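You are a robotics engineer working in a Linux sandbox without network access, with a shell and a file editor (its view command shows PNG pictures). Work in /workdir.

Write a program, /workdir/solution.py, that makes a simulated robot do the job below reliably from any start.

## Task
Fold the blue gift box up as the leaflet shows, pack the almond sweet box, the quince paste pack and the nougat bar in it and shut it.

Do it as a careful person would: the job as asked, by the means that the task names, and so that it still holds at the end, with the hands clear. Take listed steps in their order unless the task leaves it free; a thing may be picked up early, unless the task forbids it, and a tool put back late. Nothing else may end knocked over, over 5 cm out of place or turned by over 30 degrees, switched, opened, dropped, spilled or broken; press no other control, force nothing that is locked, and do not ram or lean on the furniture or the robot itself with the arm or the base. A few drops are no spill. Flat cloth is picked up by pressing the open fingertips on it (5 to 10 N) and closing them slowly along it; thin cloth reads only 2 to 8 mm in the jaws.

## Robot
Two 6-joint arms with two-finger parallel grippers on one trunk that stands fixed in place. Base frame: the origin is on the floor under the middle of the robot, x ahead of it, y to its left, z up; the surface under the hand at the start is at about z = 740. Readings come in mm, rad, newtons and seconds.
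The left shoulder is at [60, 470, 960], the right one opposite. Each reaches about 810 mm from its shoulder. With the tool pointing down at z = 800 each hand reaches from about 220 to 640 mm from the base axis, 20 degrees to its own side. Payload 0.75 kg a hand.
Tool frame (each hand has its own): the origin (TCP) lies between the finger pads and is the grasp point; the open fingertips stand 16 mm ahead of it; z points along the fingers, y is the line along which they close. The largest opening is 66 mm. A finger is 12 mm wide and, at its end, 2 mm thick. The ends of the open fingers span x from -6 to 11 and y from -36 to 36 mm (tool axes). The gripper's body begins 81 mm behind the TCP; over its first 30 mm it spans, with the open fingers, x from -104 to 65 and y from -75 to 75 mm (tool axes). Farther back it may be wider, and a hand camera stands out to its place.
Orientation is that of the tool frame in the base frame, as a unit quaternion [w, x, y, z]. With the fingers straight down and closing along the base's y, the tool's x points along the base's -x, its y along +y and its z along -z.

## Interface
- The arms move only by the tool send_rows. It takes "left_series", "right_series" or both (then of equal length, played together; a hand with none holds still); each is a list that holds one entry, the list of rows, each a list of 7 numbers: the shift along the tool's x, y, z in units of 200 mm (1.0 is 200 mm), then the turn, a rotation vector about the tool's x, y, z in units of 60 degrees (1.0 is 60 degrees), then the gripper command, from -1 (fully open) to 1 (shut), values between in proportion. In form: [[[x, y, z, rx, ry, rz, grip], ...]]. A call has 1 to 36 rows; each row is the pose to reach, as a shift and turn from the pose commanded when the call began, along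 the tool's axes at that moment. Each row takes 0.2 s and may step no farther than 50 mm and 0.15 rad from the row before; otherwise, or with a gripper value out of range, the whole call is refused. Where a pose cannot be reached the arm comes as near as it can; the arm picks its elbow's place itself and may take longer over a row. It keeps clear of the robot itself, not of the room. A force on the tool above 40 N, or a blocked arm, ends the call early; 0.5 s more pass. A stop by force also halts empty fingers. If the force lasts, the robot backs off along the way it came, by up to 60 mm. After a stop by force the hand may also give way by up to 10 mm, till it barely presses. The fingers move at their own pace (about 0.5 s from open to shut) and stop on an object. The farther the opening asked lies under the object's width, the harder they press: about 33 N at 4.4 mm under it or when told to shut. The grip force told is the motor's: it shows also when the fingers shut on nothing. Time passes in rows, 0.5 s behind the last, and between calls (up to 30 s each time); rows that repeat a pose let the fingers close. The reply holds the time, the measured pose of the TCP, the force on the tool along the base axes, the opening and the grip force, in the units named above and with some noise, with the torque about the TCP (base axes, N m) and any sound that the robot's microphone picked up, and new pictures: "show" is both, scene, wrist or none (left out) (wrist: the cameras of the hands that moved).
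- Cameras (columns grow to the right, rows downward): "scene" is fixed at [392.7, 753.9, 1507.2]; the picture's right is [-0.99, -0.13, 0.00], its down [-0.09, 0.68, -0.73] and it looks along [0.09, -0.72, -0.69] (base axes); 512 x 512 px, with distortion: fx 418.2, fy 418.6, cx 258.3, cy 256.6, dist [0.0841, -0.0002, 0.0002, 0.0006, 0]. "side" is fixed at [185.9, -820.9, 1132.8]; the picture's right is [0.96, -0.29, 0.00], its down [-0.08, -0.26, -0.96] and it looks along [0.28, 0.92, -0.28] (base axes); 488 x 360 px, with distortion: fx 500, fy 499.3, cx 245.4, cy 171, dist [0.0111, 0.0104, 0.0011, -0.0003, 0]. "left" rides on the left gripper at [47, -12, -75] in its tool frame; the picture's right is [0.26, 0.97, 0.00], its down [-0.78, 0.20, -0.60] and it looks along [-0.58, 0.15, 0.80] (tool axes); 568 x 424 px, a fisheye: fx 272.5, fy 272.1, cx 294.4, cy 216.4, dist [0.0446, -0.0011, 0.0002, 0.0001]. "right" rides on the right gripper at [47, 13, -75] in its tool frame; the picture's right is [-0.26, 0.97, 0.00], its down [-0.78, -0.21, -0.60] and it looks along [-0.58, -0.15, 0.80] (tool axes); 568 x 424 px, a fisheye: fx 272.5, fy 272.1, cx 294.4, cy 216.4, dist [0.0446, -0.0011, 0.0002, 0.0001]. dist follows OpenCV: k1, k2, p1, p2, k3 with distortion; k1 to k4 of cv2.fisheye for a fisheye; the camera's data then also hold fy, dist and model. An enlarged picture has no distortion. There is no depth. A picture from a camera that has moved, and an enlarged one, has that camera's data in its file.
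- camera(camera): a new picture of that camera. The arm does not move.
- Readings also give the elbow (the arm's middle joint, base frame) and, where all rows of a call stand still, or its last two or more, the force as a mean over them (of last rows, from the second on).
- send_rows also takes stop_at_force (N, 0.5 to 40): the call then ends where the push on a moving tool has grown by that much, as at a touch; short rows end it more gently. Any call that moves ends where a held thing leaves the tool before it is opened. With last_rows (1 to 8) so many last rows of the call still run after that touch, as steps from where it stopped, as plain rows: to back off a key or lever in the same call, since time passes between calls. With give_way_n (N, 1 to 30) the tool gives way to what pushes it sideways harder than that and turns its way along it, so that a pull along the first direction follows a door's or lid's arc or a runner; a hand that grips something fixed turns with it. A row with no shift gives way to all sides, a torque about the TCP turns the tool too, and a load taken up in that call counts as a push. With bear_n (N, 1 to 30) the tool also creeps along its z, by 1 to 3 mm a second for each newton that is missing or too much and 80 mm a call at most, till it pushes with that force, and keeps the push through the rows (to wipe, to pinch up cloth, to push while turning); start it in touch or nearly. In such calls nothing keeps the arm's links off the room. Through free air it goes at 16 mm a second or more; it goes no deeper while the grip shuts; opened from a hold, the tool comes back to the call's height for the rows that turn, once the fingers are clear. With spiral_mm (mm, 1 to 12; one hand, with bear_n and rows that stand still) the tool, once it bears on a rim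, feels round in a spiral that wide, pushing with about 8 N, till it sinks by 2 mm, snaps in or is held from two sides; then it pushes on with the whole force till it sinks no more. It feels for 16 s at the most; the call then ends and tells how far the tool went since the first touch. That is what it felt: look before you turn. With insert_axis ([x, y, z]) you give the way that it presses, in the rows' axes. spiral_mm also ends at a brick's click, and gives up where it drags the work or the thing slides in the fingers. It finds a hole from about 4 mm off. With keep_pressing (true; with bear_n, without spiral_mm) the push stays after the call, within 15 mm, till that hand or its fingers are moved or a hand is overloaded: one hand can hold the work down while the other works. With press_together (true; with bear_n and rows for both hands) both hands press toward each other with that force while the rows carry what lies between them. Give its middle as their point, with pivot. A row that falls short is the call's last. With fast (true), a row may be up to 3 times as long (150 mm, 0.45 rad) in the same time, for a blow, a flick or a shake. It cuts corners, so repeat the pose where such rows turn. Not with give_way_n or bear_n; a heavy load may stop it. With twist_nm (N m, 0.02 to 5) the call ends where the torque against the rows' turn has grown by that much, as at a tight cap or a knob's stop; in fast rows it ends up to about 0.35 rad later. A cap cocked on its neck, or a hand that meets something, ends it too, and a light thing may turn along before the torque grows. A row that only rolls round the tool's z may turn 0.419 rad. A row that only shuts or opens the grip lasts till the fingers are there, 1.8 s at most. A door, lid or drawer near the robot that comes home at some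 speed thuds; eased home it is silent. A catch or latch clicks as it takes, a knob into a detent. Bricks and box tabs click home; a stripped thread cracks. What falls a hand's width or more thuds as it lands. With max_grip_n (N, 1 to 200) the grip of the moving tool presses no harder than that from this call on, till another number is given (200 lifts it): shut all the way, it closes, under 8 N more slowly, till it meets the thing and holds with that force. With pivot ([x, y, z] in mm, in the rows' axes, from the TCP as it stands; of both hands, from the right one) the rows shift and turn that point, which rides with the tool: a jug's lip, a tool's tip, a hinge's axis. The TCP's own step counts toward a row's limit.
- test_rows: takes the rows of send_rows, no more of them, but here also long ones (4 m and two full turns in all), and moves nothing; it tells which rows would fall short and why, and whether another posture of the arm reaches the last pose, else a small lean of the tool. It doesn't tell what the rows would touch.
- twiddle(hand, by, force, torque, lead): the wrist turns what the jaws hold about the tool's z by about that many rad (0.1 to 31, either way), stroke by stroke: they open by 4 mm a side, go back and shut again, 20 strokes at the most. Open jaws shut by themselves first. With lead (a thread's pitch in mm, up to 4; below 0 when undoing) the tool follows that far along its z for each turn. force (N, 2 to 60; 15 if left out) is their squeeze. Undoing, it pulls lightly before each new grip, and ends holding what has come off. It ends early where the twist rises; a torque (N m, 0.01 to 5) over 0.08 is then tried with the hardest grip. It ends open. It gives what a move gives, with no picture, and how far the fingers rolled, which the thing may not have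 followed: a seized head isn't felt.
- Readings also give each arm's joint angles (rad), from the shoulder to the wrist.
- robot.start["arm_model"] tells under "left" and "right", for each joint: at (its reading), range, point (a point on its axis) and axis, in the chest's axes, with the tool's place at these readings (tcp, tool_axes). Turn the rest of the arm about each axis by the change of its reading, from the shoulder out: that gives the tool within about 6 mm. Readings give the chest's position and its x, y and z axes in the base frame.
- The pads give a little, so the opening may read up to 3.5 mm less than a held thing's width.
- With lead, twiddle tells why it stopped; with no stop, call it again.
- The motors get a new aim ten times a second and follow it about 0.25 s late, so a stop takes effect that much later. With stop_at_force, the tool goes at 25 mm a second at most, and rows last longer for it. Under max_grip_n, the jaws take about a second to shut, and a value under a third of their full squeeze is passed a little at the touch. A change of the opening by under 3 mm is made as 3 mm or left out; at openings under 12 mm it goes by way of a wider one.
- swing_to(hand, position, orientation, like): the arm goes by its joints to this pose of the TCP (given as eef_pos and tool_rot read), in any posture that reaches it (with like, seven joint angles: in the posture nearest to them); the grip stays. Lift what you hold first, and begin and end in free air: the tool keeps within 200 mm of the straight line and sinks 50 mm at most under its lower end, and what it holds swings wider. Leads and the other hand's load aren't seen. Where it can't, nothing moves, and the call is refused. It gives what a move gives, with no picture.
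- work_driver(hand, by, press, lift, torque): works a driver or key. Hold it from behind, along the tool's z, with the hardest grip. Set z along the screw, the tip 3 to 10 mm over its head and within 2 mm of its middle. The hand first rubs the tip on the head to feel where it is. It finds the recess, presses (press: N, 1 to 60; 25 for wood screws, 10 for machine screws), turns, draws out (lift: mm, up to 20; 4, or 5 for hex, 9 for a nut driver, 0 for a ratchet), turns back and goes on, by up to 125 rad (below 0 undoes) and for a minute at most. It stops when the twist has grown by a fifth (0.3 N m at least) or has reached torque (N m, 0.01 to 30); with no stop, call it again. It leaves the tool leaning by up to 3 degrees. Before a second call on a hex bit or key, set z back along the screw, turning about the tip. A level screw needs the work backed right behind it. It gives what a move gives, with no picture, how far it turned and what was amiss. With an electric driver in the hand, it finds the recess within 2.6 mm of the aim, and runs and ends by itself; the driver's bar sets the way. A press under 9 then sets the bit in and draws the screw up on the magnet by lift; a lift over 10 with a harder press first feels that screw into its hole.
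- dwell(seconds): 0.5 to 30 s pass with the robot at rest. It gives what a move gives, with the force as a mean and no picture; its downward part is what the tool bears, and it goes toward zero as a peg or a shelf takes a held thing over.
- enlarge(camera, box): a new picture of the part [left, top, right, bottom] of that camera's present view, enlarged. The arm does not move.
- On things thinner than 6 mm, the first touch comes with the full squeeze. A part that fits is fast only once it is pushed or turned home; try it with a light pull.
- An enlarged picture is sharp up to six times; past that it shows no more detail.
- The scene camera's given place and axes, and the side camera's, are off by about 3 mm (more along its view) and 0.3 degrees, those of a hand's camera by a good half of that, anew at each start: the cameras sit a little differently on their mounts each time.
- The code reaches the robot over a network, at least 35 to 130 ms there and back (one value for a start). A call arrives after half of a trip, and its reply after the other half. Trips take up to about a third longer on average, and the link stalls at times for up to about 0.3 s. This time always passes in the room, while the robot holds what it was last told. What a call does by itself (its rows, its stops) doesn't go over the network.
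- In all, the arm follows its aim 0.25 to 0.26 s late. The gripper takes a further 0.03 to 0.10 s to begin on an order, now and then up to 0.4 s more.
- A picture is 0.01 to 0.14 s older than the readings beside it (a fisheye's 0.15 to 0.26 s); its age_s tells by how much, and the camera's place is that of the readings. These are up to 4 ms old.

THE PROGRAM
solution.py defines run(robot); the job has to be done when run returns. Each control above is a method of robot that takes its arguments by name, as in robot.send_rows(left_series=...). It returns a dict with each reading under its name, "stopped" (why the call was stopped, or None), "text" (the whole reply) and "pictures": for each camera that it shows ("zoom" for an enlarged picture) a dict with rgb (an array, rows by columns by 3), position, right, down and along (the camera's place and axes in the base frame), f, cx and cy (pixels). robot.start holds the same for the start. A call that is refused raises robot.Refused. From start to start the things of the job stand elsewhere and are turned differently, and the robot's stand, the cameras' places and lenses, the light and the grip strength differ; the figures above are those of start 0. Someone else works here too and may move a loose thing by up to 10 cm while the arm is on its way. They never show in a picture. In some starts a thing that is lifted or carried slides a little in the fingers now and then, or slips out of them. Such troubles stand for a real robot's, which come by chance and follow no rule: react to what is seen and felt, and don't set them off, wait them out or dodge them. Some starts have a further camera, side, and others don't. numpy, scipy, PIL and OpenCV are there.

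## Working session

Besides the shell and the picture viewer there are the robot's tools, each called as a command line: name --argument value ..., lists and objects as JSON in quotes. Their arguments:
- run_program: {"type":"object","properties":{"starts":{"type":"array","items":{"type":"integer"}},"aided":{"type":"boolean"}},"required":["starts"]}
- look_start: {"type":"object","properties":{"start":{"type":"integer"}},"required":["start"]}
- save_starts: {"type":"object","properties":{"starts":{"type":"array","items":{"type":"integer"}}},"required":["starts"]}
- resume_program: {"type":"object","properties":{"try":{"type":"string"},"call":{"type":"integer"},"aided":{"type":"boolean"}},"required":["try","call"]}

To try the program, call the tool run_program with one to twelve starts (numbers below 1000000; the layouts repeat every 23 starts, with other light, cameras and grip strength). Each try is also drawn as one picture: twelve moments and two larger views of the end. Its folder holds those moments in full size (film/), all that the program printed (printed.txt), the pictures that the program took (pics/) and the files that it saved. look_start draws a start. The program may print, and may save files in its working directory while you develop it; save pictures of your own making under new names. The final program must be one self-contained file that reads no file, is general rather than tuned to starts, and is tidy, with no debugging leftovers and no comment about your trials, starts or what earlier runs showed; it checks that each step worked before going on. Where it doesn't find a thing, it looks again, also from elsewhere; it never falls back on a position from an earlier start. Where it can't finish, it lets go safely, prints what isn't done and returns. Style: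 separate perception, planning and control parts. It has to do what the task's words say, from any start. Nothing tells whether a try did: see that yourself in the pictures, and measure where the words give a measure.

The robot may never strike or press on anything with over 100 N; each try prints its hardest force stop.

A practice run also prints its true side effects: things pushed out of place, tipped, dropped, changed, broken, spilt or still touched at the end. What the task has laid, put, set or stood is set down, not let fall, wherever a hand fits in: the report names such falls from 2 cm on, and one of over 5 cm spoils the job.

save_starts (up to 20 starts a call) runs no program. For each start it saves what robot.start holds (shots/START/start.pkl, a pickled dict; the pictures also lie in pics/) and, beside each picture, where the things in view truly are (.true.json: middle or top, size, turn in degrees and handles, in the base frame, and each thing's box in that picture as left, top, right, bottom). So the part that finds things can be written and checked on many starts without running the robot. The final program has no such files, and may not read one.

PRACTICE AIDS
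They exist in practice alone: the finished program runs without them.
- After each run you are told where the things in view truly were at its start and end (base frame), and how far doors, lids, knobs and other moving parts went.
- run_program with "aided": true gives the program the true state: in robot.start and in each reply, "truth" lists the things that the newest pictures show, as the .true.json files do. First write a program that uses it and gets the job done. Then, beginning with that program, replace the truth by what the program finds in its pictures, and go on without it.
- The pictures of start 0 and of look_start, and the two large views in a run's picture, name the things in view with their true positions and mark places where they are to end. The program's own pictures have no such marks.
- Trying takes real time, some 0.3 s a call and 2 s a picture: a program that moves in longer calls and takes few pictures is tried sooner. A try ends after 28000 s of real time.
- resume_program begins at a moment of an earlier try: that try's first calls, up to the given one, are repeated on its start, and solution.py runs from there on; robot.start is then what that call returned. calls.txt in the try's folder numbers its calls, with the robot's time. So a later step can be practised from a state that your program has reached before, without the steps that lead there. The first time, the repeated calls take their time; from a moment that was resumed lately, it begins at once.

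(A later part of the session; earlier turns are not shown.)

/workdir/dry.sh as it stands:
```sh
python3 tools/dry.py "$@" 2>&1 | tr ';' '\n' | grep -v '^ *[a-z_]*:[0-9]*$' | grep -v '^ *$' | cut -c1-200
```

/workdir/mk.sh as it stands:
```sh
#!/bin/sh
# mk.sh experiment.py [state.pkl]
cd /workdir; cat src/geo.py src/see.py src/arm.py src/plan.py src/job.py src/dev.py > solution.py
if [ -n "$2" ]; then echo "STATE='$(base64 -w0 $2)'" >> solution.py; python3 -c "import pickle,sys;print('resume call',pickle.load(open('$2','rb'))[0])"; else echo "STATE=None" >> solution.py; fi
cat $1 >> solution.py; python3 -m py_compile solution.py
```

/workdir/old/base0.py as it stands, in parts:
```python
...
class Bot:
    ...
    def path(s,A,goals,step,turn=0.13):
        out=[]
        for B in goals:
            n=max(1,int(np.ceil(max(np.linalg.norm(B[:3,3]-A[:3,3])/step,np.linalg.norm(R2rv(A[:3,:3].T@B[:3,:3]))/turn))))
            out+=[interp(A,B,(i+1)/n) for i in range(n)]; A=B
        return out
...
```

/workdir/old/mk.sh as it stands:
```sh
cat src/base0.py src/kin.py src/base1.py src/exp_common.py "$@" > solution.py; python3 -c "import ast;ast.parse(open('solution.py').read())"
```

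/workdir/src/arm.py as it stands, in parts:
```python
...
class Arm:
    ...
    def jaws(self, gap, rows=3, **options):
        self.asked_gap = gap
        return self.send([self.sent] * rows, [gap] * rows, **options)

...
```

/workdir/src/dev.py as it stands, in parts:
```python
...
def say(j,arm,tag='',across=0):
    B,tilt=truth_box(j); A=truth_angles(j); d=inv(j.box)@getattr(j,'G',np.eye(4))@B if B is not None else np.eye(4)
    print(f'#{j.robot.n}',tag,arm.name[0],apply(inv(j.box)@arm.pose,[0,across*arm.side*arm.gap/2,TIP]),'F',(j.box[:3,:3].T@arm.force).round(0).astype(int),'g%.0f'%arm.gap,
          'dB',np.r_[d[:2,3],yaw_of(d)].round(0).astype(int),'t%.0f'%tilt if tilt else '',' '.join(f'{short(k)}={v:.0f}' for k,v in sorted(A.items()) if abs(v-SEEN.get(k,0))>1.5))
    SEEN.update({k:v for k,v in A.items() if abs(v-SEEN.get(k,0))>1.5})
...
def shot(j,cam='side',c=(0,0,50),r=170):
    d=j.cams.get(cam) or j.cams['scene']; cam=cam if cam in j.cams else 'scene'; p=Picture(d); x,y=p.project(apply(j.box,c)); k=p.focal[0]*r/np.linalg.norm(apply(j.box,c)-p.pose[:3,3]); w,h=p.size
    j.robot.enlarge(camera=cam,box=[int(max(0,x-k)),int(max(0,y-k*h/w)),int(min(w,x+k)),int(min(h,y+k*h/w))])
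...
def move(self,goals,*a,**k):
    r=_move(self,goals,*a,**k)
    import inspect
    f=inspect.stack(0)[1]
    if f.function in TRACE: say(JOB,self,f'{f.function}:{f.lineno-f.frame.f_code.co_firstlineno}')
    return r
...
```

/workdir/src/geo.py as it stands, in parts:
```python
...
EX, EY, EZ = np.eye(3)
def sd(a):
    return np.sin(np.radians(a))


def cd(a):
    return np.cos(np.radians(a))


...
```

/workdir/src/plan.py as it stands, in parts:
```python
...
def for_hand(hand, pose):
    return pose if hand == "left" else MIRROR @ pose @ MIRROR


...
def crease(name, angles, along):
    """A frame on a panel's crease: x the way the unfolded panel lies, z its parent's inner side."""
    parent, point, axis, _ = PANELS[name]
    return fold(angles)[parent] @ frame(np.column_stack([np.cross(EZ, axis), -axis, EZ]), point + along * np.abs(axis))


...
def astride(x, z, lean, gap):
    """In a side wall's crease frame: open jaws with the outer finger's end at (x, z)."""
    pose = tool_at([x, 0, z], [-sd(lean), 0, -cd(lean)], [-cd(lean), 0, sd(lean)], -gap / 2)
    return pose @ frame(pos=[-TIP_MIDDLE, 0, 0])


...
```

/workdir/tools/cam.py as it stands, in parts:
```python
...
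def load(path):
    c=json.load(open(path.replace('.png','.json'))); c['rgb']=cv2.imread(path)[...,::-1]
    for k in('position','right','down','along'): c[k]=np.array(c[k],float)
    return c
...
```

```bash
cd /workdir; cat src/see.py; cat runs/040_start0/printed.txt | tail -50; ls runs/040_start0/pics | tail
```

```text
# ---------------------------------------------------------------- perception: the flat blank
def blueness(rgb):
    return rgb[..., 2].astype(np.float32) - rgb[..., 0]


def finger_corners(gap, side):
    """Corners of one finger in the tool frame."""
    return np.array([(sx * x + (2.6 if z > 0 else 0), side * (gap / 2 + y), z) for sx in (1, -1)
                     for x, thick, z in ((6, 2, 16), (23, 24, -35), (27, 25, -48), (27, 25, -72))
                     for y in (0, thick)], float)


def fill_hull(mask, picture, corners, value=1):
    """Paints the outline of a convex body."""
    steps = np.linspace(0, 1, 6)[:, None, None, None]
    pts = (corners[:, None] * steps + corners[None] * (1 - steps)).reshape(-1, 3)
    px = np.clip(picture.project(pts), -2000, 2000)
    cv2.fillConvexPoly(mask, cv2.convexHull(px.round().astype(np.int32)), value)


def finger_mask(picture):
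    """1 where the camera's own fingers may be."""
    mask = np.zeros(picture.rgb.shape[:2], np.uint8)
    for side in (1, -1):
        fill_hull(mask, picture, apply(picture.tool, finger_corners(picture.gap, side)))
    return cv2.dilate(mask, np.ones((21, 21), np.uint8)).astype(np.float32)


def draw_blank(pose, scale, size):
    """The blank from above, in a square picture that has x along its columns."""
    image = np.zeros((size, size), np.uint8)
    for _, _, _, outline in PANELS.values():
        pts = (outline @ pose[:2, :2].T + pose[:2, 3]) / scale + size // 2
        cv2.fillPoly(image, [(16 * pts).round().astype(np.int32)], 1, shift=4)
    return image


def edge_points(outline, step):
    """Points along a polygon, with its outward normals there."""
    after = np.roll(outline, -1, axis=0)
    sign = np.sign(np.sum(outline[:, 0] * after[:, 1] - outline[:, 1] * after[:, 0]))
    for a, b in zip(outline, after):
        length = np.linalg.norm(b - a)
        n = max(1, int(length / step))
        for s in (np.arange(n) + 0.5) / n if length > 5 else ():
            yield a + s * (b - a), sign * np.array([b[1] - a[1], a[0] - b[0]]) / length


def blank_edges():
    """Points on the cut edges of the flat blank's upper face, and the normals there."""
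    image = draw_blank(np.eye(4), 0.5, 1200)
    points, normals = [], []
    for _, _, _, outline in PANELS.values():
        for p, n in edge_points(outline, 4):
            x, y = (2 * (p + np.outer((1, 2, 3.5), n)) + 600).round().astype(int).T
            on_tab = abs(p[1]) > 219 and 16 < abs(p[0]) < 43
            if not on_tab and not image[y, x].any():
                points.append([*p, CARD])
                normals.append([*n, 0])
    for su in (1, -1):
        for sv in (1, -1):
            for u in np.linspace(20, 39.4, 6):
                points += [[su * u, sv * 79.7, CARD], [su * u, sv * 84.3, CARD]]
                normals += [[0, sv, 0], [0, -sv, 0]]
    return np.array(points), np.array(normals, float)


BLANK_POINTS, BLANK_NORMALS = blank_edges()


def spot_blank(picture):
    """Roughly where the flat blank lies, and how much of it shows there (0 to 1)."""
    scale, half, corner = 5.0, 62, np.array([-150.0, -550.0])
    x, y = np.meshgrid(corner[0] + scale * np.arange(230), corner[1] + scale * np.arange(290))
    px = picture.project(np.stack([x, y, np.full_like(x, TABLE_Z)], -1))
    seen = picture.holds(px) & (picture.sample(finger_mask(picture), px) < 0.5)
    blue = picture.sample(blueness(picture.rgb), px)
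    evidence = (np.clip((blue - 10) / 25, -1, 1) * seen).astype(np.float32)
    best = (-1, None)
    for yaw in range(-180, 180, 3):
        shape = draw_blank(on_table(0, 0, yaw), scale, 2 * half + 1)
        template = 2.0 * shape - cv2.dilate(shape, np.ones((9, 9), np.uint8))
        _, score, _, at = cv2.minMaxLoc(cv2.matchTemplate(evidence, template.astype(np.float32), cv2.TM_CCORR))
        if score / np.abs(template).sum() > best[0]:
            best = (score / np.abs(template).sum(), on_table(*(corner + scale * (np.array(at) + half)), yaw))
    return best[1], best[0]


def twist(x):
    """A small motion: three shifts (mm) and three turns (hundredths of a radian)."""
    return frame(rot_of(x[3:] / 100), x[:3])


def blue_borders(picture, blue, hidden, px, normals, reach):
    """How far along each normal the nearest end of blue lies, and whether there is one."""
    t = np.arange(-reach - 3, reach + 3.01, 0.5)
    lines = px[:, None] + t[:, None] * normals[:, None]
    value = np.clip(picture.sample(blue, lines), 0, None)
    hid = picture.sample(hidden, lines) > 0.01
    over = value[:, 6:] - value[:, :-6] / 2
    ends = (value[:, :-12] > 25) & (over[:, :-6] >= 0) & (over[:, 1:-5] < 0) & ~hid[:, 12:] & ~hid[:, :-12]
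    i, k = np.arange(len(px)), np.argmin(np.where(ends, np.abs(t[6:-6]), np.inf), axis=1)
    part = over[i, k] / np.maximum(over[i, k] - over[i, k + 1], 1e-6)
    return t[6:-6][k] + 0.5 * np.clip(part, 0, 1), ends[i, k] & picture.holds(px, 6)


def fit_blank(picture, guess):
    """The blank's pose as the camera sees it, that pose's weight, and the share of edges that fit."""
    blue, hidden, seen = blueness(picture.rgb), finger_mask(picture), inv(picture.pose) @ guess
    for reach in (30, 24, 18, 12, 8, 5, 3, 3, 2):
        px = picture.pixels(apply(seen, BLANK_POINTS))
        along = picture.pixels(apply(seen, BLANK_POINTS + 0.5 * np.cross(EZ, BLANK_NORMALS))) - px
        normals = along[:, ::-1] * [-1, 1] / np.linalg.norm(along, axis=1)[:, None]
        away, found = blue_borders(picture, blue, hidden, px, normals, reach)
        if found.sum() < 40:
            return seen, np.zeros((6, 6)), 0.0
        points, target, n = BLANK_POINTS[found], (px + away[:, None] * normals)[found], normals[found]

        def misfit(x):
            return ((picture.pixels(apply(twist(x) @ seen, points)) - target) * n).sum(1)

        for _ in range(4):
            r = misfit(np.zeros(6))
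            jac = np.stack([(misfit(0.01 * e) - r) / 0.01 for e in np.eye(6)], 1)
            w = (1 + (r / max(0.5, reach / 4)) ** 2) ** -2
            weight = jac.T @ (jac * w[:, None])
            seen = twist(-np.linalg.solve(weight + 0.05 * reach * np.eye(6), jac.T @ (w * r))) @ seen
    showing = picture.holds(px, 6) & (picture.sample(hidden, px[None])[0] < 0.01)
    return seen, weight, (np.abs(r) < 1).sum() / max(showing.sum(), 120)


def finger_tips(hand):
    """The corners of the open fingers that stand out in that hand's picture (tool frame)."""
    return np.array([[8.1, 33 * SIDE[hand], 15.3], [8.9, -33 * SIDE[hand], 13.7]])


def find_tips(pictures):
    """The pixels of finger_tips in pictures taken by one open hand."""
    image = np.median([p.rgb.max(-1) for p in pictures], axis=0).astype(np.uint8)
    first, r, out = pictures[0], 24, []
    for tip in finger_tips(first.hand):
        x, y = first.project(apply(first.tool, tip)).round().astype(int)
        patch = cv2.resize(image[y - r:y + r + 1, x - r:x + r + 1], None, fx=4, fy=4, interpolation=cv2.INTER_CUBIC)
        dark = cv2.threshold(patch, 0, 1, cv2.THRESH_BINARY_INV + cv2.THRESH_OTSU)[1]
        _, labels, stats, _ = cv2.connectedComponentsWithStats(
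            cv2.morphologyEx(dark, cv2.MORPH_OPEN, np.ones((5, 5), np.uint8)))
        rows, cols = np.nonzero(labels == 1 + np.argmax(stats[1:, 4]))
        ahead = -0.6 * np.sign(tip[1]) * cols - rows
        end = ahead > ahead.max() - 3
        out.append(np.array([cols[end].mean(), rows[end].mean()]) / 4 - 0.375 + [x - r, y - r])
    return np.array(out)


def calibrate(arms, views):
    """Fits the arms' joint offsets and camera mounts to views of the blank.

    A view is (picture, the blank as seen, weight, the number of the blank's place).
    Returns the blank's last place and the worst disagreement among the views (mm).
    """
    spread = np.r_[np.radians([1, 0.5, 0.5, 2.5, 2.5, 3]), 1.2, 1.2, 1.2, 0.3, 0.3, 0.3]
    places = {view[3]: view[0].pose @ view[1] for view in views}
    order = sorted(places)
    roots = [np.linalg.cholesky(np.linalg.inv(4 * np.linalg.inv(view[2]) + 0.02 * np.eye(6))).T for view in views]
    taken = {hand: [view[0] for view in views if view[0].hand == hand] for hand in HANDS}
    tips = {hand: find_tips(pictures) for hand, pictures in taken.items() if pictures}

    def errors(x):
        own = dict(zip(HANDS, x[:24].reshape(2, 12) * spread))
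        for picture, seen, _, place in views:
            p = own[picture.hand]
            camera = arms[picture.hand].camera_pose(picture.q, picture.given, p[:6], twist(p[6:]))
            e = inv(camera) @ on_table(*x[24:].reshape(-1, 3)[order.index(place)]) @ inv(seen)
            yield np.r_[e[:3, 3], 100 * vec_of(e[:3, :3])]

    def misfit(x):
        out = [x[:24]] + [root @ e for root, e in zip(roots, errors(x))]
        for hand, p in zip(HANDS, x[:24].reshape(2, 12) * spread):
            if hand in tips:
                px = taken[hand][0].pixels(apply(inv(arms[hand].camera @ twist(p[6:])), finger_tips(hand)))
                out.append((px - tips[hand]).ravel() / 0.6)
        return np.concatenate(out)

    start = np.concatenate([np.zeros(24)] + [[*places[k][:2, 3], yaw_of(places[k])] for k in order])
    x = least_squares(misfit, start, loss="cauchy", f_scale=3.0, max_nfev=20).x
    for hand, p in zip(HANDS, x[:24].reshape(2, 12) * spread):
        arms[hand].recalibrate(p[:6], twist(p[6:]))
    return on_table(*x[-3:]), [np.linalg.norm(root @ e) for root, e in zip(roots, errors(x))]
#156 through:2 l [  20.9 -124.2   15.8] F [ 1  0 -4] g59 dB [ 0 -2  0]  back=89 front=93 LBE=-41 LFE=-39 RBE=15 RFE=-39 RI=23
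#157 through:2 l [   9.8 -118.7   14.2] F [6 0 1] g39 dB [ 0 -2  0]  back=92 RBE=46
#158 through:2 l [ 12.4 -92.5  18.7] F [6 0 2] g15 dB [ 0 -2  0]  back=89 RBE=90
#159 through:2 l [ 26.9 -51.9  17.2] F [-7  0 -3] g0 dB [ 0 -2  0]  back=82 LI=22 RBE=148
#164 through:2 l [ -32.9 -124.1   14.6] F [-6 -2 -4] g37 dB [ 0 -2  0]  front=89 RBE=89 RFE=9
#165 through:2 l [ -13.7 -115.7   16.4] F [-7 -2 -4] g32 dB [ 0 -2  0]  RFE=47
#166 through:2 l [ -7.5 -90.2  18.3] F [-4 -3 -4] g17 dB [ 0 -2  0]  front=91 RFE=92
#167 through:2 l [-33.7 -53.1  18.7] F [ 3 -1  2] g0 dB [ 0 -2  0]  front=87 RFE=151
#170 ears l [ -14.5 -139.4   72.5] F [ 0  1 -3] g0 dB [0 0 0]  RFE=91
== saved ears at call 171 t=421.6
#174 lift_flap:11 l [  -6.7 -176.7   29. ] F [-5 -4 -4] g66 dB [0 0 0]  
#175 lift_flap:13 l [  -7.  -146.2   95.5] F [-4 -3 -4] g66 dB [0 0 0]  RI=40 RO=23 RR=7
#176 lift_flap:13 l [ -8.4 -30.2 104.9] F [-1  0  4] g50 dB [0 0 0]  RI=54 RO=88 RR=11
#177 lift_flap:15 l [  -7.5 -191.1   96.5] F [4 3 0] g66 dB [0 0 0]  RI=28 RO=41 RR=1
== saved lifted at call 177 t=438.8
#178 through:2 l [  -8.3 -207.3   49.2] F [4 3 2] g66 dB [0 0 0]  
#179 through:2 l [ -7.  -92.3  73.7] F [-5 -3 -6] g66 dB [0 0 0]  RI=32 RO=85 RR=3
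#180 through:2 l [ -6.9 -67.   65. ] F [-5  0  0] g53 dB [0 0 0]  RBE=90 RI=77 RO=90 RR=14
#181 through:2 l [ -7.9 -66.9  53.6] F [ 5 -1  2] g47 dB [0 0 0]  RI=102 RR=11
#182 through:2 l [ -7.4 -71.7  36.9] F [ 0 -2  4] g38 dB [0 0 0]  RI=127 RR=9
#183 through:2 l [ -7.  -76.3  24.8] F [0 0 4] g29 dB [0 0 0]  RI=129 RR=24
   stop 184 stopped in row 2 (left hand): the held thing left the tool; the commanded pose is now the 
#184 through:2 l [ -7.2 -82.1  22.4] F [0 0 0] g17 dB [0 0 0]  RI=125 RR=43
== saved rolled at call 185 t=455.5
   stop 186 stopped in row 3 (left hand): the held thing left the tool; the commanded pose is now the 
#186 g13 l [ -8.3 -84.2  22.1] F [-1  0  0] g13 dB [-1  0 -1]  RI=122 RR=52
#187 pinch l [ -8.7 -85.8  21.4] F [3 0 7] g8 dB [-1  0 -1]  RR=58
#188 wait l [ -8.9 -85.8  21.3] F [3 0 8] g8 dB [-1  0 -1]  
== saved pinched at call 189 t=467.8
#190 open l [ -8.9 -85.9  21.4] F [-1 -1  0] g40 dB [-1 -3 -1]  RI=110 RR=48
#191 gone l [ -6.8 -86.9 120.2] F [ 0 -1 -3] g40 dB [  1 -14   1]  back=87 RI=72 RR=33
216_zoom.json
216_zoom.png
231_zoom.json
231_zoom.png
236_zoom.json
236_zoom.png
239_zoom.json
239_zoom.png
```

```bash
cd /workdir; cat tools/mont.py; python3 tools/mont.py view/a.png 2 1 runs/040_start0/pics/216_zoom.png runs/040_start0/pics/231_zoom.png runs/040_start0/pics/236_zoom.png runs/040_start0/pics/239_zoom.png; python3 - <<'E'
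import json
t=json.load(open('/workdir/start0/pics/000_scene.true.json')) if __import__('os').path.exists('/workdir/start0/pics/000_scene.true.json') else None
import glob
print(glob.glob('/workdir/shots/0/pics/*'))
E
```

```text
import sys, cv2, numpy as np
def mont(files, cols, out, scale=1.0, label=True):
    ims=[cv2.imread(f) for f in files]
    ims=[(i if i is not None else np.zeros((100,100,3),np.uint8)) for i in ims]
    h=max(i.shape[0] for i in ims); w=max(i.shape[1] for i in ims)
    rows=(len(ims)+cols-1)//cols
    M=np.zeros((rows*h,cols*w,3),np.uint8)
    for k,(i,f) in enumerate(zip(ims,files)):
        i=i.copy()
        if label: cv2.putText(i,f[-32:],(3,14),0,0.45,(0,255,255),1)
        M[(k//cols)*h:(k//cols)*h+i.shape[0],(k%cols)*w:(k%cols)*w+i.shape[1]]=i
    if scale!=1: M=cv2.resize(M,None,fx=scale,fy=scale,interpolation=cv2.INTER_AREA if scale<1 else cv2.INTER_CUBIC)
    cv2.imwrite(out,M)
if __name__=='__main__':
    mont(sys.argv[4:],int(sys.argv[2]),sys.argv[1],float(sys.argv[3]))
['/workdir/shots/0/pics/000_scene.png', '/workdir/shots/0/pics/000_left.json', '/workdir/shots/0/pics/000_left.png', '/workdir/shots/0/pics/000_side.true.json', '/workdir/shots/0/pics/000_scene.json', '/workdir/shots/0/pics/000_scene.true.json', '/workdir/shots/0/pics/000_right.true.json', '/workdir/shots/0/pics/000_right.png', '/workdir/shots/0/pics/000_left.true.json', '/workdir/shots/0/pics/000_side.json', '/workdir/shots/0/pics/000_right.json', '/workdir/shots/0/pics/000_side.png']
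```

View /workdir/view/a.png

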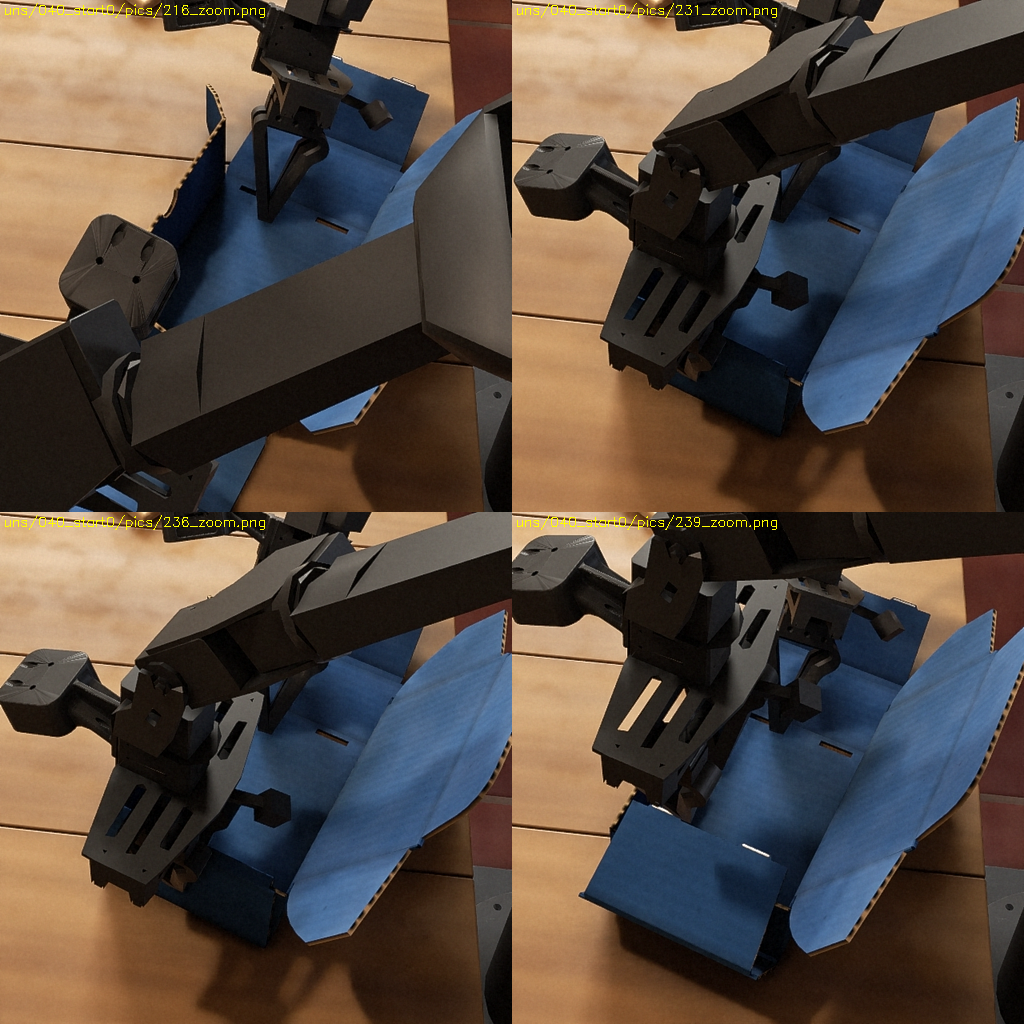

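```bash
cd /workdir; python3 - <<'E'
import json
t=json.load(open('/workdir/shots/0/pics/000_scene.true.json'))
L=t if isinstance(t,list) else t.get('things',t)
for x in L:
    print({k:v for k,v in x.items() if k not in('box',)})
E
cat tools/dry.py
```

```text
{'name': 'blue gift box', 'centre': [377.0, 130.0, 741.0], 'size': [176.0, 113.0, 3.0], 'yaw': -90.0, 'tilt': 0, 'foot_top_z': [740.0, 743.0]}
{'name': 'almond sweet box', 'centre': [588.0, -241.0, 761.0], 'size': [80.0, 45.0, 18.0], 'yaw': -126.0, 'tilt': 0, 'foot_top_z': [752.0, 770.0]}
{'name': 'blue gift box inside', 'top': [381.0, 130.0, 743.0], 'size': [132.0, 86.0], 'yaw': -90.0}
{'name': 'quince paste pack', 'centre': [520.0, -186.0, 761.0], 'size': [70.0, 40.0, 18.0], 'yaw': -135.0, 'tilt': 0, 'foot_top_z': [752.0, 770.0]}
{'name': 'nougat bar', 'centre': [457.0, -137.0, 762.0], 'size': [95.0, 30.0, 20.0], 'yaw': -125.0, 'tilt': 0, 'foot_top_z': [752.0, 772.0]}
{'name': 'blue gift box front wall', 'centre': [289.0, 129.0, 741.0], 'moves': 'turns', 'axis': [-0.01, 1.0, 0.0], 'pivot': [320.0, 130.0, 741.0], 'now': 0.0, 'shut_open': [90.0, 0.0]}
{'name': 'blue gift box left front ear', 'centre': [289.0, 239.0, 741.0], 'handles': [[293.0, 259.0, 741.0]], 'moves': 'turns', 'axis': [1.0, 0.01, 0.0], 'pivot': [287.0, 214.0, 741.0], 'now': -0.0, 'shut_open': [90.0, 0.0]}
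{'name': 'blue gift box left outer wall', 'centre': [376.0, 250.0, 741.0], 'moves': 'turns', 'axis': [1.0, 0.01, 0.0], 'pivot': [376.0, 218.0, 741.0], 'now': -0.0, 'shut_open': [90.0, 0.0]}
{'name': 'blue gift box right front ear', 'centre': [291.0, 19.0, 741.0], 'handles': [[295.0, 0.0, 741.0]], 'moves': 'turns', 'axis': [-1.0, -0.01, 0.0], 'pivot': [289.0, 44.0, 741.0], 'now': -0.0, 'shut_open': [90.0, 0.0]}
{'name': 'blue gift box back wall', 'centre': [465.0, 131.0, 741.0], 'moves': 'turns', 'axis': [0.01, -1.0, 0.0], 'pivot': [433.0, 130.0, 741.0], 'now': -0.0, 'shut_open': [90.0, 0.0]}
{'name': 'blue gift box right outer wall', 'centre': [378.0, 10.0, 741.0], 'moves': 'turns', 'axis': [-1.0, -0.01, 0.0], 'pivot': [377.0, 42.0, 741.0], 'now': -0.0, 'shut_open': [90.0, 0.0]}
{'name': 'blue gift box left wall top', 'centre': [375.0, 285.0, 741.0], 'moves': 'turns', 'axis': [1.0, 0.01, 0.0], 'pivot': [375.0, 281.0, 741.0], 'now': 0.0, 'shut_open': [90.0, 0.0]}
{'name': 'blue gift box left back ear', 'centre': [462.0, 241.0, 741.0], 'handles': [[458.0, 260.0, 741.0]], 'moves': 'turns', 'axis': [1.0, 0.01, 0.0], 'pivot': [465.0, 216.0, 741.0], 'now': 0.0, 'shut_open': [90.0, 0.0]}
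{'name': 'blue gift box right wall top', 'centre': [378.0, -25.0, 741.0], 'moves': 'turns', 'axis': [-1.0, -0.01, 0.0], 'pivot': [378.0, -21.0, 741.0], 'now': 0.0, 'shut_open': [90.0, 0.0]}
{'name': 'blue gift box right back ear', 'centre': [464.0, 21.0, 741.0], 'handles': [[460.0, 1.0, 741.0]], 'moves': 'turns', 'axis': [-1.0, -0.01, 0.0], 'pivot': [466.0, 46.0, 741.0], 'now': 0.0, 'shut_open': [90.0, 0.0]}
{'name': 'blue gift box left inner wall', 'centre': [375.0, 319.0, 741.0], 'handles': [[375.0, 342.0, 741.0]], 'moves': 'turns', 'axis': [1.0, 0.01, 0.0], 'pivot': [375.0, 288.0, 741.0], 'now': 0.0, 'shut_open': [90.0, 0.0]}
"""kinematic dry run of solution.py (dev only): reach, limits, table/platform/hand clearance"""
import pickle,sys,os,base64,inspect
exec(open('/workdir/tools/srch.py').read())
from scipy.spatial import cKDTree
ns={'__name__':'sol'}; exec(compile(open('/workdir/solution.py').read(),'solution.py','exec'),ns)
class Mock:
    class Refused(Exception): pass
    def __init__(s):
        s.start=dict(ST); s.t=0; s.n=0
        if ns.get('STATE'):
            _,st,arms,start,rd=pickle.loads(base64.b64decode(ns['STATE'])); s.start.update(rd); s.start.update({k:v for k,v in start.items() if k!='pictures'}); s.off={h:arms[h]['offset'] for h in HANDS}
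        else: s.off={h:np.zeros(6) for h in HANDS}
        s.ch={h:Chain(s.start['arm_model'][h],np.array(s.start['chest position'])) for h in HANDS}
        s.q={h:np.array(s.start[h+'_joint angles'])[[0,1,3,4,5,6]] for h in HANDS}; s.cmd={h:s.ch[h].pose(s.q[h]) for h in HANDS}; s.gap={h:66 for h in HANDS}
        s.start.pop('truth',None); s.key=None; s.board=float(os.environ.get('BOARD',10))
    def out(s):
        o={'time_s':s.t,'stopped':None,'text':'','pictures':ST['pictures']}
        for h in HANDS:
            P=s.ch[h].pose(s.q[h]); o[h+'_eef_pos']=P[:3,3]; o[h+'_tool_rot']=np.roll(Rotation.from_matrix(P[:3,:3]).as_quat(),1)
            o[h+'_joint angles']=np.insert(s.q[h],2,0); o[h+'_finger_gap']=s.gap[h]; o[h+'_wrist_force']=[0,0,0]; o[h+'_grasp_force']=0
        return o
    def body(s,h):
        P,pts,_=s.ch[h].links(s.q[h]+s.off[h]); G={k:apply(P,v[::3]) for k,v in parts(s.gap[h],h).items()}
        G['fore']=np.array([pts[2]*a+pts[4]*(1-a) for a in np.linspace(0,1,15)]); return G
    def send_rows(s,**kw):
        s.n+=1; bad={}
        def flag(k,v):
            bad[k]=min(bad.get(k,1e9),v)
        for h in HANDS:
            if h+'_series' not in kw: continue
            rows=kw[h+'_series'][0]; assert len(rows)<=36; base=s.cmd[h]; o=s.body('left' if h=='right' else 'right'); tr={k:cKDTree(v) for k,v in o.items()}
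            for r in rows:
                P=base@frame(rot_of(np.array(r[3:6])*np.pi/3),np.array(r[:3])*200); q=s.ch[h].solve(P,s.q[h]); s.gap[h]=(1-r[6])*33
                if not s.ch[h].reaches(P,q): flag(h+' UNREACH q%s'%np.degrees(q).round(-1).astype(int),0)
                if np.abs(q-s.q[h]).max()>.45: flag(h+' jump J5=%d'%np.degrees(q[4]).round(-1),-np.degrees(np.abs(q-s.q[h]).max()))
                s.q[h]=q; s.cmd[h]=P; s.t+=.2
                for k,X in s.body(h).items():
                    rr=32 if k=='fore' else 0
                    if k[:2] not in('f+','f-') and X[:,2].min()-rr<752: flag(f'{h} {k}/table',X[:,2].min()-rr-740)
                    d=np.hypot(np.maximum(X[:,0]-PLAT[0],0),np.maximum(X[:,2]-PLAT[1],0)).min()-rr
                    if d<25: flag(f'{h} {k}/plat',d)
                    j=ns['JOB']
                    if k[:2] not in('f+','f-'):
                        key=str(j.angles)
                        if s.key!=key: s.key,s.tree=key,cloud([j.angles]) if any(abs(a)>3 for a in j.angles.values()) else None
                        if s.tree is not None:
                            d,i=s.tree.query(apply(inv(j.box),X)); i=i[d.argmin()]; d=d.min()-rr
                            if d<10: flag(f'{h} {k}/{CLOUDN[i]}',d)
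                    d=np.hypot(np.maximum(X[:,1]-s.board,0),np.maximum(X[:,2]-772,0)).min()
                    if d<8: flag(f'{h} {k}/board',d)
                    for k2,t in tr.items():
                        d=t.query(X)[0].min()-rr-(32 if k2=='fore' else 0)
                        if d<25: flag(f'{h} {k}/other {k2}',d)
        s.t+=.5
        if bad: print('   DRY',[f.function+':%d'%(f.lineno-f.frame.f_code.co_firstlineno) for f in inspect.stack(0) if f.function not in('send_rows','send','move','g','run','<module>','shift','travel')][:2],' | '.join(f'{k} {v:.0f}' for k,v in list(bad.items())[:5]))
        return s.out()
    def __getattr__(s,k): return lambda **kw: s.out()
os.makedirs('/tmp/dry',exist_ok=True); os.chdir('/tmp/dry')
ns['STIFFNESS']=ns['STIFFNESS']*(1 if '-k' in sys.argv else 1e6)
ns['sync']=lambda j,**k:None
if '-v' not in sys.argv: ns['say']=lambda j,arm,tag='',*a,**k:print(tag,end='; ')
m=Mock(); ns['run'](m); print('\ntime',m.t)
```

```bash
cd /workdir; cat > x/e19.py <<'E'
def experiment(j):
    L,R=j.left,j.right
    at=crease("left outer", {}, -5)
    def P(*k): return j.box@for_hand('right',at@astride(*k))
    say(j,L,'start'); print(L.readings['left_grasp_force'])
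    L.move(P(2.5,18,0,9),gap=0,stay=4,max_grip_n=14); say(j,L,'14N'); print(L.readings['left_grasp_force'])
    for z,f in((16,12),(13,22),(10,28)):
        L.move(P(2.5,z,0,9),push=-f*EZ,stay=2,step=2); say(j,L,f'down{f}')
    L.move(P(2.5,14,0,9),push=-5*EZ,stay=2); say(j,L,'relax')
    def T(lean,depth):
        # outer finger's face on the wall's top corner, inner tip on the inner wall
        gap=9*cd(lean)+depth*sd(lean)
        tip=np.array([-8,0,65-depth]); y=np.array([cd(lean),0,sd(lean)]); o=tip+gap*y
        return P(o[0],o[2],-lean,gap)
    L.move(T(0,48),gap=0,stay=2,max_grip_n=200,push=-5*EZ)
    for a in(8,16,24,32,40):
        L.move(T(a,48),push=-15*EZ,stay=2,step=3); say(j,L,f'lean{a}')
    shot(j,'scene')
E
sh mk.sh x/e19.py runs/040_start0/state_pinched.pkl; BOARD=-20 sh dry.sh
```

```text
resume call 189
start
 30.4
   DRY ['experiment:5'] left rail/RI 2
14N
 0
   DRY ['experiment:7'] left rail/RI 3
down12
    DRY ['experiment:7'] left rail/RI 2
down22
    DRY ['experiment:7'] left rail/RI 2
down28
    DRY ['experiment:8'] left rail/RI 1
relax
    DRY ['experiment:14'] left rail/RI 6
   DRY ['experiment:16'] left rail/RI 9
lean8
 lean16
    DRY ['experiment:16'] left rail/other f+ 23
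lean24
    DRY ['experiment:16'] left rail/other f+ 12
lean32
    DRY ['experiment:16'] left rail/other f+ 4 | left wrist/other rail 15
lean40
time 16.099999999999987
```

```bash
cd /workdir; sed -i "s/    L.move(T(0,48),gap=0/    j.let_go(R); j.park(R)\n    L.move(T(0,48),gap=0/" x/e19.py; sh mk.sh x/e19.py runs/040_start0/state_pinched.pkl; BOARD=-20 sh dry.sh | grep -v RI
```

```text
resume call 189
start
 30.4
14N
 0
down12
down22
down28
relax
lean8
 lean16
 lean24
 lean32
 lean40
time 23.499999999999964
```

resume_program --try "040_start0" --call 189 --aided true

```text
start 0: the program ran to its end; ended at 494 s after 14 calls; force stops 0; side effects: sweet box is still touched; sweet box right side is still touched; sweet box right roll is still touched; sweet box right inner is still touched; picture: runs/041_start0/film.png
truly, at the start (base frame, mm): blue gift box middle [377.0, 130.0, 741.0], turned -90.0 degrees; almond sweet box middle [588.0, -241.0, 761.0], turned -126.0 degrees; blue gift box inside top [381.0, 130.0, 743.0], turned -90.0 degrees; quince paste pack middle [520.0, -186.0, 761.0], turned -135.0 degrees; nougat bar middle [457.0, -137.0, 762.0], turned -125.0 degrees; blue gift box front wall middle [289.0, 129.0, 741.0], turned to 0.0 degrees (shut 90.0, open 0.0); blue gift box left front ear middle [289.0, 239.0, 741.0], turned to -0.0 degrees (shut 90.0, open 0.0); blue gift box left outer wall middle [376.0, 250.0, 741.0], turned to -0.0 degrees (shut 90.0, open 0.0); blue gift box right front ear middle [291.0, 19.0, 741.0], turned to -0.0 degrees (shut 90.0, open 0.0); blue gift box back wall middle [465.0, 131.0, 741.0], turned to -0.0 degrees (shut 90.0, open 0.0); blue gift box right outer wall middle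 [378.0, 10.0, 741.0], turned to -0.0 degrees (shut 90.0, open 0.0); blue gift box left wall top middle [375.0, 285.0, 741.0], turned to 0.0 degrees (shut 90.0, open 0.0); blue gift box left back ear middle [462.0, 241.0, 741.0], turned to 0.0 degrees (shut 90.0, open 0.0); blue gift box right wall top middle [378.0, -25.0, 741.0], turned to 0.0 degrees (shut 90.0, open 0.0); blue gift box right back ear middle [464.0, 21.0, 741.0], turned to 0.0 degrees (shut 90.0, open 0.0); blue gift box left inner wall middle [375.0, 319.0, 741.0], turned to 0.0 degrees (shut 90.0, open 0.0)
truly, at the end (base frame, mm): blue gift box middle [370.0, 214.0, 745.0], turned 68.0 degrees; almond sweet box middle [588.0, -241.0, 761.0], turned -126.0 degrees; blue gift box inside top [366.0, 216.0, 747.0], turned 68.0 degrees; quince paste pack middle [520.0, -186.0, 761.0], turned -135.0 degrees; nougat bar middle [457.0, -137.0, 762.0], turned -125.0 degrees; blue gift box right outer wall middle [402.0, 295.0, 780.0], turned to 90.4 degrees (shut 90.0, open 0.0); blue gift box right inner wall middle [400.0, 289.0, 784.0], turned to 119.2 degrees (shut 90.0, open 0.0); blue gift box right front ear middle [432.0, 280.0, 780.0], turned to 90.0 degrees (shut 90.0, open 0.0); blue gift box right wall top middle [400.0, 291.0, 813.0], turned to 60.4 degrees (shut 90.0, open 0.0); blue gift box right back ear middle [368.0, 305.0, 782.0], turned to 90.0 degrees (shut 90.0, open 0.0); blue gift box front wall middle [424.0, 192.0, 776.0], turned to 86.8 degrees (shut 90.0, open 0.0); blue gift box back wall middle [313.0, 236.0, 777.0], turned to 82.4 degrees (shut 90.0, open 0.0); blue gift box right lid wing middle [315.0, 339.0, 857.0], turned to 0.1 degrees (shut 90.0, open 0.0); blue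 gift box lid middle [278.0, 246.0, 852.0], turned to -28.2 degrees (shut 90.0, open 0.0); blue gift box left front ear middle [400.0, 89.0, 770.0], turned to -38.6 degrees (shut 90.0, open 0.0); blue gift box left back ear middle [260.0, 145.0, 769.0], turned to -39.6 degrees (shut 90.0, open 0.0)
truly, parts that move: blue gift box front wall turns from 90 (shut) to 0 (open) degrees: 0 at the start, 0 to 93.2 on the way, 86.8 at the end; blue gift box left front ear turns from 90 (shut) to 0 (open) degrees: -0 at the start, -38.9 to -0 on the way, -38.6 at the end; blue gift box left outer wall turns from 90 (shut) to 0 (open) degrees: -0 at the start, -0 to 3.1 on the way, 2.9 at the end; blue gift box right front ear turns from 90 (shut) to 0 (open) degrees: -0 at the start, -46.2 to 152.2 on the way, 90 at the end; blue gift box back wall turns from 90 (shut) to 0 (open) degrees: -0 at the start, -0 to 91.8 on the way, 82.4 at the end; blue gift box right outer wall turns from 90 (shut) to 0 (open) degrees: -0 at the start, -0 to 90.5 on the way, 90.4 at the end; blue gift box left wall top turns from 90 (shut) to 0 (open) degrees: 0 at the start, -0.5 to 0 on the way, -0.5 at the end; blue gift box left back ear turns from 90 (shut) to 0 (open) degrees: 0 at the start, -41.1 to 0 on the way, -39.6 at the end
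#189 start l [ -8.8 -85.9  21.5] F [3 0 7] g8 dB [-1  0 -1]  back=82 front=87 LBE=-41 LFE=-39 RBE=90 RFE=90 RI=120 RO=90 RR=59
30.4
#190 14N l [ -8.9 -85.8  21.3] F [-1  0 12] g8 dB [-1  0 -1]  
14.2
#191 down12 l [ -8.7 -85.9  19.2] F [ 0  0 24] g9 dB [-1  0 -1]  RI=118 RR=61
#192 down22 l [ -3.5 -86.4   4.5] F [-6  1 19] g8 dB [ 3 -1  0]  
#193 down28 l [ -3.3 -86.5   2.8] F [ 2 -1 27] g9 dB [ 3 -1  0]  RI=117 RR=63
#194 relax l [ -2.6 -86.5   7.4] F [-3  0  0] g9 dB [ 4 -1 -1] t1 
#198 lean8 l [  0.7 -86.2   6.7] F [3 0 7] g9 dB [4 1 1] t1 lid=-28
#199 lean16 l [ -1.3 -89.3  11.5] F [ 4 -3 14] g14 dB [3 0 1] t2 LO=2
#200 lean24 l [ -2.4 -92.2  15.9] F [ 7 -4 17] g21 dB [2 1 1] t3 
#201 lean32 l [ -4.3 -94.9  18.5] F [ 3 -3 16] g29 dB [1 0 0] t2 RI=119 RR=61
#202 lean40 l [ -4.5 -96.5  21.8] F [ 4 -5 18] g35 dB [1 1 0] t2
```

```bash
cd /workdir
cat > x/e20.py <<'E'
def experiment(j):
    L,R=j.left,j.right
    at=crease("left outer", {}, -5)
    def P(*k): return j.box@for_hand('right',at@astride(*k))
    def W(lean,h,top=66.5):
        gap=9.5*cd(lean)+h*sd(lean); return P(1.5,top-h,lean,gap),gap
    L.move(P(2.5,22,0,30),gap=30,stay=2); say(j,L,'open')
    L.move([P(2.5,24,20,45),P(2.5,26,40,56),P(2.5,28,55,60)],gap=[45,56,60],step=8); say(j,L,'lean')
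    L.move(W(55,38,72)[0],gap=44,stay=2,step=5); say(j,L,'near')
    L.move(W(55,38)[0],gap=0,stay=5,step=2,push=-12*EZ,max_grip_n=200); say(j,L,'close'); print(L.readings['left_grasp_force'])
    L.move(W(55,38)[0],stay=2,step=2,push=-22*EZ); say(j,L,'press'); shot(j,'scene')
    for a in(45,35,25,17,10,5,0):
        L.move(W(a,38)[0],push=-(12+a/5)*EZ,stay=1,step=3); say(j,L,f'lean{a}')
    L.move(W(0,42)[0],push=-25*EZ,stay=1,step=3); say(j,L,f'down')
    shot(j,'scene')
    L.move(W(0,40)[0],push=-2*EZ); L.jaws(20); say(j,L,'open'); L.move(P(12,24,0,40),gap=40,stay=3); say(j,L,'open2')
E
sh mk.sh x/e20.py runs/040_start0/state_pinched.pkl; BOARD=-20 sh dry.sh | grep -v RI
```

```text
resume call 189
open
lean
near
close
 0
press
lean45
lean35
lean25
lean17
lean10
lean5
 lean0
down
 open
 open2
time 21.999999999999975
```

resume_program --try "040_start0" --call 189 --aided true

```text
start 0: the program ran to its end; ended at 497 s after 18 calls; force stops 4, the hardest at 51 N; side effects: sweet box front is still touched; sweet box right inner is still touched; picture: runs/042_start0/film.png
truly, at the start (base frame, mm): blue gift box middle [377.0, 130.0, 741.0], turned -90.0 degrees; almond sweet box middle [588.0, -241.0, 761.0], turned -126.0 degrees; blue gift box inside top [381.0, 130.0, 743.0], turned -90.0 degrees; quince paste pack middle [520.0, -186.0, 761.0], turned -135.0 degrees; nougat bar middle [457.0, -137.0, 762.0], turned -125.0 degrees; blue gift box front wall middle [289.0, 129.0, 741.0], turned to 0.0 degrees (shut 90.0, open 0.0); blue gift box left front ear middle [289.0, 239.0, 741.0], turned to -0.0 degrees (shut 90.0, open 0.0); blue gift box left outer wall middle [376.0, 250.0, 741.0], turned to -0.0 degrees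 (shut 90.0, open 0.0); blue gift box right front ear middle [291.0, 19.0, 741.0], turned to -0.0 degrees (shut 90.0, open 0.0); blue gift box back wall middle [465.0, 131.0, 741.0], turned to -0.0 degrees (shut 90.0, open 0.0); blue gift box right outer wall middle [378.0, 10.0, 741.0], turned to -0.0 degrees (shut 90.0, open 0.0); blue gift box left wall top middle [375.0, 285.0, 741.0], turned to 0.0 degrees (shut 90.0, open 0.0); blue gift box left back ear middle [462.0, 241.0, 741.0], turned to 0.0 degrees (shut 90.0, open 0.0); blue gift box right wall top middle [378.0, -25.0, 741.0], turned to 0.0 degrees (shut 90.0, open 0.0); blue gift box right back ear middle [464.0, 21.0, 741.0], turned to 0.0 degrees (shut 90.0, open 0.0); blue gift box left inner wall middle [375.0, 319.0, 741.0], turned to 0.0 degrees (shut 90.0, open 0.0)
truly, at the end (base frame, mm): blue gift box middle [337.0, 126.0, 742.0], turned 71.0 degrees; almond sweet box middle [588.0, -241.0, 761.0], turned -126.0 degrees; blue gift box inside top [333.0, 128.0, 743.0], turned 71.0 degrees; quince paste pack middle [520.0, -186.0, 761.0], turned -135.0 degrees; nougat bar middle [457.0, -137.0, 762.0], turned -125.0 degrees; blue gift box right wall top middle [382.0, 258.0, 785.0], turned to -0.8 degrees (shut 90.0, open 0.0); blue gift box front wall middle [393.0, 107.0, 773.0], turned to 85.8 degrees (shut 90.0, open 0.0); blue gift box right inner wall middle [378.0, 245.0, 814.0], turned to 80.1 degrees (shut 90.0, open 0.0); blue gift box right front ear middle [397.0, 196.0, 773.0], turned to 89.3 degrees (shut 90.0, open 0.0); blue gift box right outer wall middle [373.0, 233.0, 762.0], turned to 41.0 degrees (shut 90.0, open 0.0); blue gift box back wall middle [281.0, 145.0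, 773.0], turned to 85.3 degrees (shut 90.0, open 0.0); blue gift box right back ear middle [333.0, 220.0, 774.0], turned to 84.3 degrees (shut 90.0, open 0.0); blue gift box left front ear middle [374.0, 4.0, 770.0], turned to -38.6 degrees (shut 90.0, open 0.0); blue gift box lid middle [250.0, 156.0, 850.0], turned to -28.6 degrees (shut 90.0, open 0.0); blue gift box left outer wall middle [299.0, 13.0, 742.0], turned to 0.0 degrees (shut 90.0, open 0.0); blue gift box right lid wing middle [282.0, 251.0, 851.0], turned to 0.1 degrees (shut 90.0, open 0.0)
truly, parts that move: blue gift box front wall turns from 90 (shut) to 0 (open) degrees: 0 at the start, 0 to 87.1 on the way, 85.8 at the end; blue gift box left front ear turns from 90 (shut) to 0 (open) degrees: -0 at the start, -38.8 to -0 on the way, -38.6 at the end; blue gift box left outer wall turns from 90 (shut) to 0 (open) degrees: -0 at the start, -0.1 to 0.7 on the way, 0 at the end; blue gift box right front ear turns from 90 (shut) to 0 (open) degrees: -0 at the start, -0 to 89.9 on the way, 89.3 at the end; blue gift box back wall turns from 90 (shut) to 0 (open) degrees: -0 at the start, -0 to 85.9 on the way, 85.3 at the end; blue gift box right outer wall turns from 90 (shut) to 0 (open) degrees: -0 at the start, -0 to 90.4 on the way, 41 at the end; blue gift box left wall top turns from 90 (shut) to 0 (open) degrees: 0 at the start, -0.5 to 0 on the way, -0.5 at the end; blue gift box left back ear turns from 90 (shut) to 0 (open) degrees: 0 at the start, -41 to 0 on the way, -40.8 at the end
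#190 open l [ -5.8 -75.   21.8] F [ 0 -1  2] g30 dB [1 0 0]  back=82 front=87 LBE=-41 LFE=-39 RBE=89 RFE=90 RI=109 RO=89 RR=47
#191 lean l [ -9.6 -74.9  54.1] F [4 0 1] g60 dB [ 2 14 -2] t1 RBE=85 RI=74 RO=58 RR=34
#192 near l [ -8.  -77.7  50.9] F [4 2 3] g44 dB [ 3 19 -1]  RI=79 RO=60
#193 close l [ -8.9 -80.2  53.9] F [ 6 -2 29] g26 dB [ 4 23 -1] t1 RI=131 RO=64 RR=-18
33.0
   stop 194 stopped in row 5 (left hand): the force on the tool passed its limit at 40 N (the readings
#194 press l [ -9.9 -82.   58.9] F [ 3 -3 11] g15 dB [ 1 27 -1]  RI=141 RR=-30
   stop 196 stopped in row 7 (left hand): the force on the tool passed its limit at 48 N (the readings
#196 lean45 l [-10.7 -83.1  62.5] F [3 2 3] g8 dB [ 1 28 -1]  back=84 RBE=91 RI=137 RO=67 RR=-25
   stop 197 stopped in row 8 (left hand): the force on the tool passed its limit at 51 N (the readings
#197 lean35 l [-11.1 -86.1  63.2] F [3 2 2] g8 dB [ 0 27 -1]  RI=130 RR=-16
   stop 198 stopped in row 9 (left hand): the force on the tool passed its limit at 45 N (the readings
#198 lean25 l [-11.9 -94.7  61. ] F [1 0 4] g7 dB [ 0 28 -1]  back=86 RI=116 RO=58 RR=1
#199 lean17 l [  7.7 -80.2  15.2] F [1 0 2] g0 dB [ 5 66 -1]  RBE=84 RI=80 RO=42 RR=-2
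#200 lean10 l [  4.3 -81.6  16.8] F [ 2  0 -3] g0 dB [ 3 67 -1]  RO=44
#201 lean5 l [  3.  -83.5  16.9] F [-1  0 -3] g0 dB [ 4 69 -1]  
#202 lean0 l [  2.5 -85.1  18.3] F [ 1  0 -3] g0 dB [ 3 70  0]  
#203 down l [  8.  -91.1   4.1] F [-1 -2  5] g0 dB [ 2 75  2]  lid=-29 RI=92 RO=30 RR=-0
#206 open l [ -7.2 -85.7  27.5] F [ 0  0 -2] g20 dB [ 1 78  2]  RI=80 RO=42
#207 open2 l [ -8.9 -80.5  25.6] F [4 0 2] g40 dB [-1 95  3]
```

```bash
cd /workdir; grep -l insert_axis old/* x/* 2>/dev/null | head -3; grep -h -n "keep_pressing" old/* x/* 2>/dev/null | head -5 | cut -c1-260; sed -n 1,40p tools/srch.py | cut -c1-220; grep -n "left the tool" runs/040_start0/calls.txt | head -2 | cut -c1-400
```

```text
x/e3.py
36:        s.last=s.r.send_rows(**{h+'_series':[[[0,0,0,0,0,0,float(s.grip[h])]]*n]},bear_n=f,keep_pressing=True)
exec(open('/workdir/tools/lib.py').read())
from scipy.spatial import cKDTree
import itertools
def _fill(o,d=5):
    g=np.stack(np.meshgrid(np.arange(o[:,0].min(),o[:,0].max()+1,d),np.arange(o[:,1].min(),o[:,1].max()+1,d)),-1).reshape(-1,2)
    e=np.array([p for p,_ in edge_points(o,4)]+list(o)); P=np.vstack([g[poly_d(o,g)==0],e]); return np.c_[P,np.full(len(P),1.5)]
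FILL={n:_fill(p[3]) for n,p in PANELS.items()}
def cloud(states,skip=()):
    out=[]; global CLOUDN; CLOUDN=[]
    for a in states:
        F=fold(a); N=[n for n in PANELS if np.abs(F[n]-np.eye(4)).max()>1e-6 and n not in skip]
        out+=[apply(F[n],FILL[n]) for n in N]; CLOUDN+=sum([[short(n)]*len(FILL[n]) for n in N],[])
    return cKDTree(np.vstack(out))
_PC={}
def body(hand,gap):
    if (hand,gap) not in _PC:
        p=parts(gap,hand); p={k:v[::2] for k,v in p.items()}; _PC[hand,gap]=(np.vstack(list(p.values())),np.concatenate([[k]*len(v) for k,v in p.items()]))
    return _PC[hand,gap]
def hands_tree(L): return cKDTree(np.vstack([apply(P,body(h,g)[0]) for h,P,g in L]))
def score(hand,P,gap,B,tree=None,others=None,tipfree=0,reach=590):
    """returns dict of clearances"""
    W=B@P; q=CH[hand].posture(W)
    if not CH[hand].reaches(W,q): return None
    pts=CH[hand].links(q)[1]; X0,names=body(hand,gap); X=apply(P,X0); o={}
    if np.linalg.norm(pts[4]-pts[1])>reach: return None
    fore=np.array([pts[2]*s+pts[4]*(1-s) for s in np.linspace(0,1,10)])
    nf=X0[:,2]<-60; o['table']=X[nf,2].min()
    Xw=apply(B,X); f=lambda Y:np.hypot(np.maximum(Y[:,0]-PLAT[0],0),np.maximum(Y[:,2]-PLAT[1],0)).min()
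    o['plat']=min(f(Xw),f(fore)-32)-15
    m=X0[:,2]<16-tipfree+1e-6
    if tree is not None:
        d=tree.query(X[m])[0]-1.5; o['box:'+names[m][d.argmin()]]=d.min()
    if others is not None: o['other']=others.query(X)[0].min()-15
    o['jl']=np.degrees(min((q-CH[hand].range[:,0]).min(),(CH[hand].range[:,1]-q).min()))*2
    o['j5']=np.degrees(abs(q[4]))*2-20
    return o
def best(cands,n=6):
    R=[(min(o.values()),k,o) for k,o in cands if o]; R.sort(key=lambda r:-r[0])
    for s,k,o in R[:n]: print(round(s),k,{a:int(b) for a,b in o.items()})
def lean_pose(spot,lean,az,roll):
```

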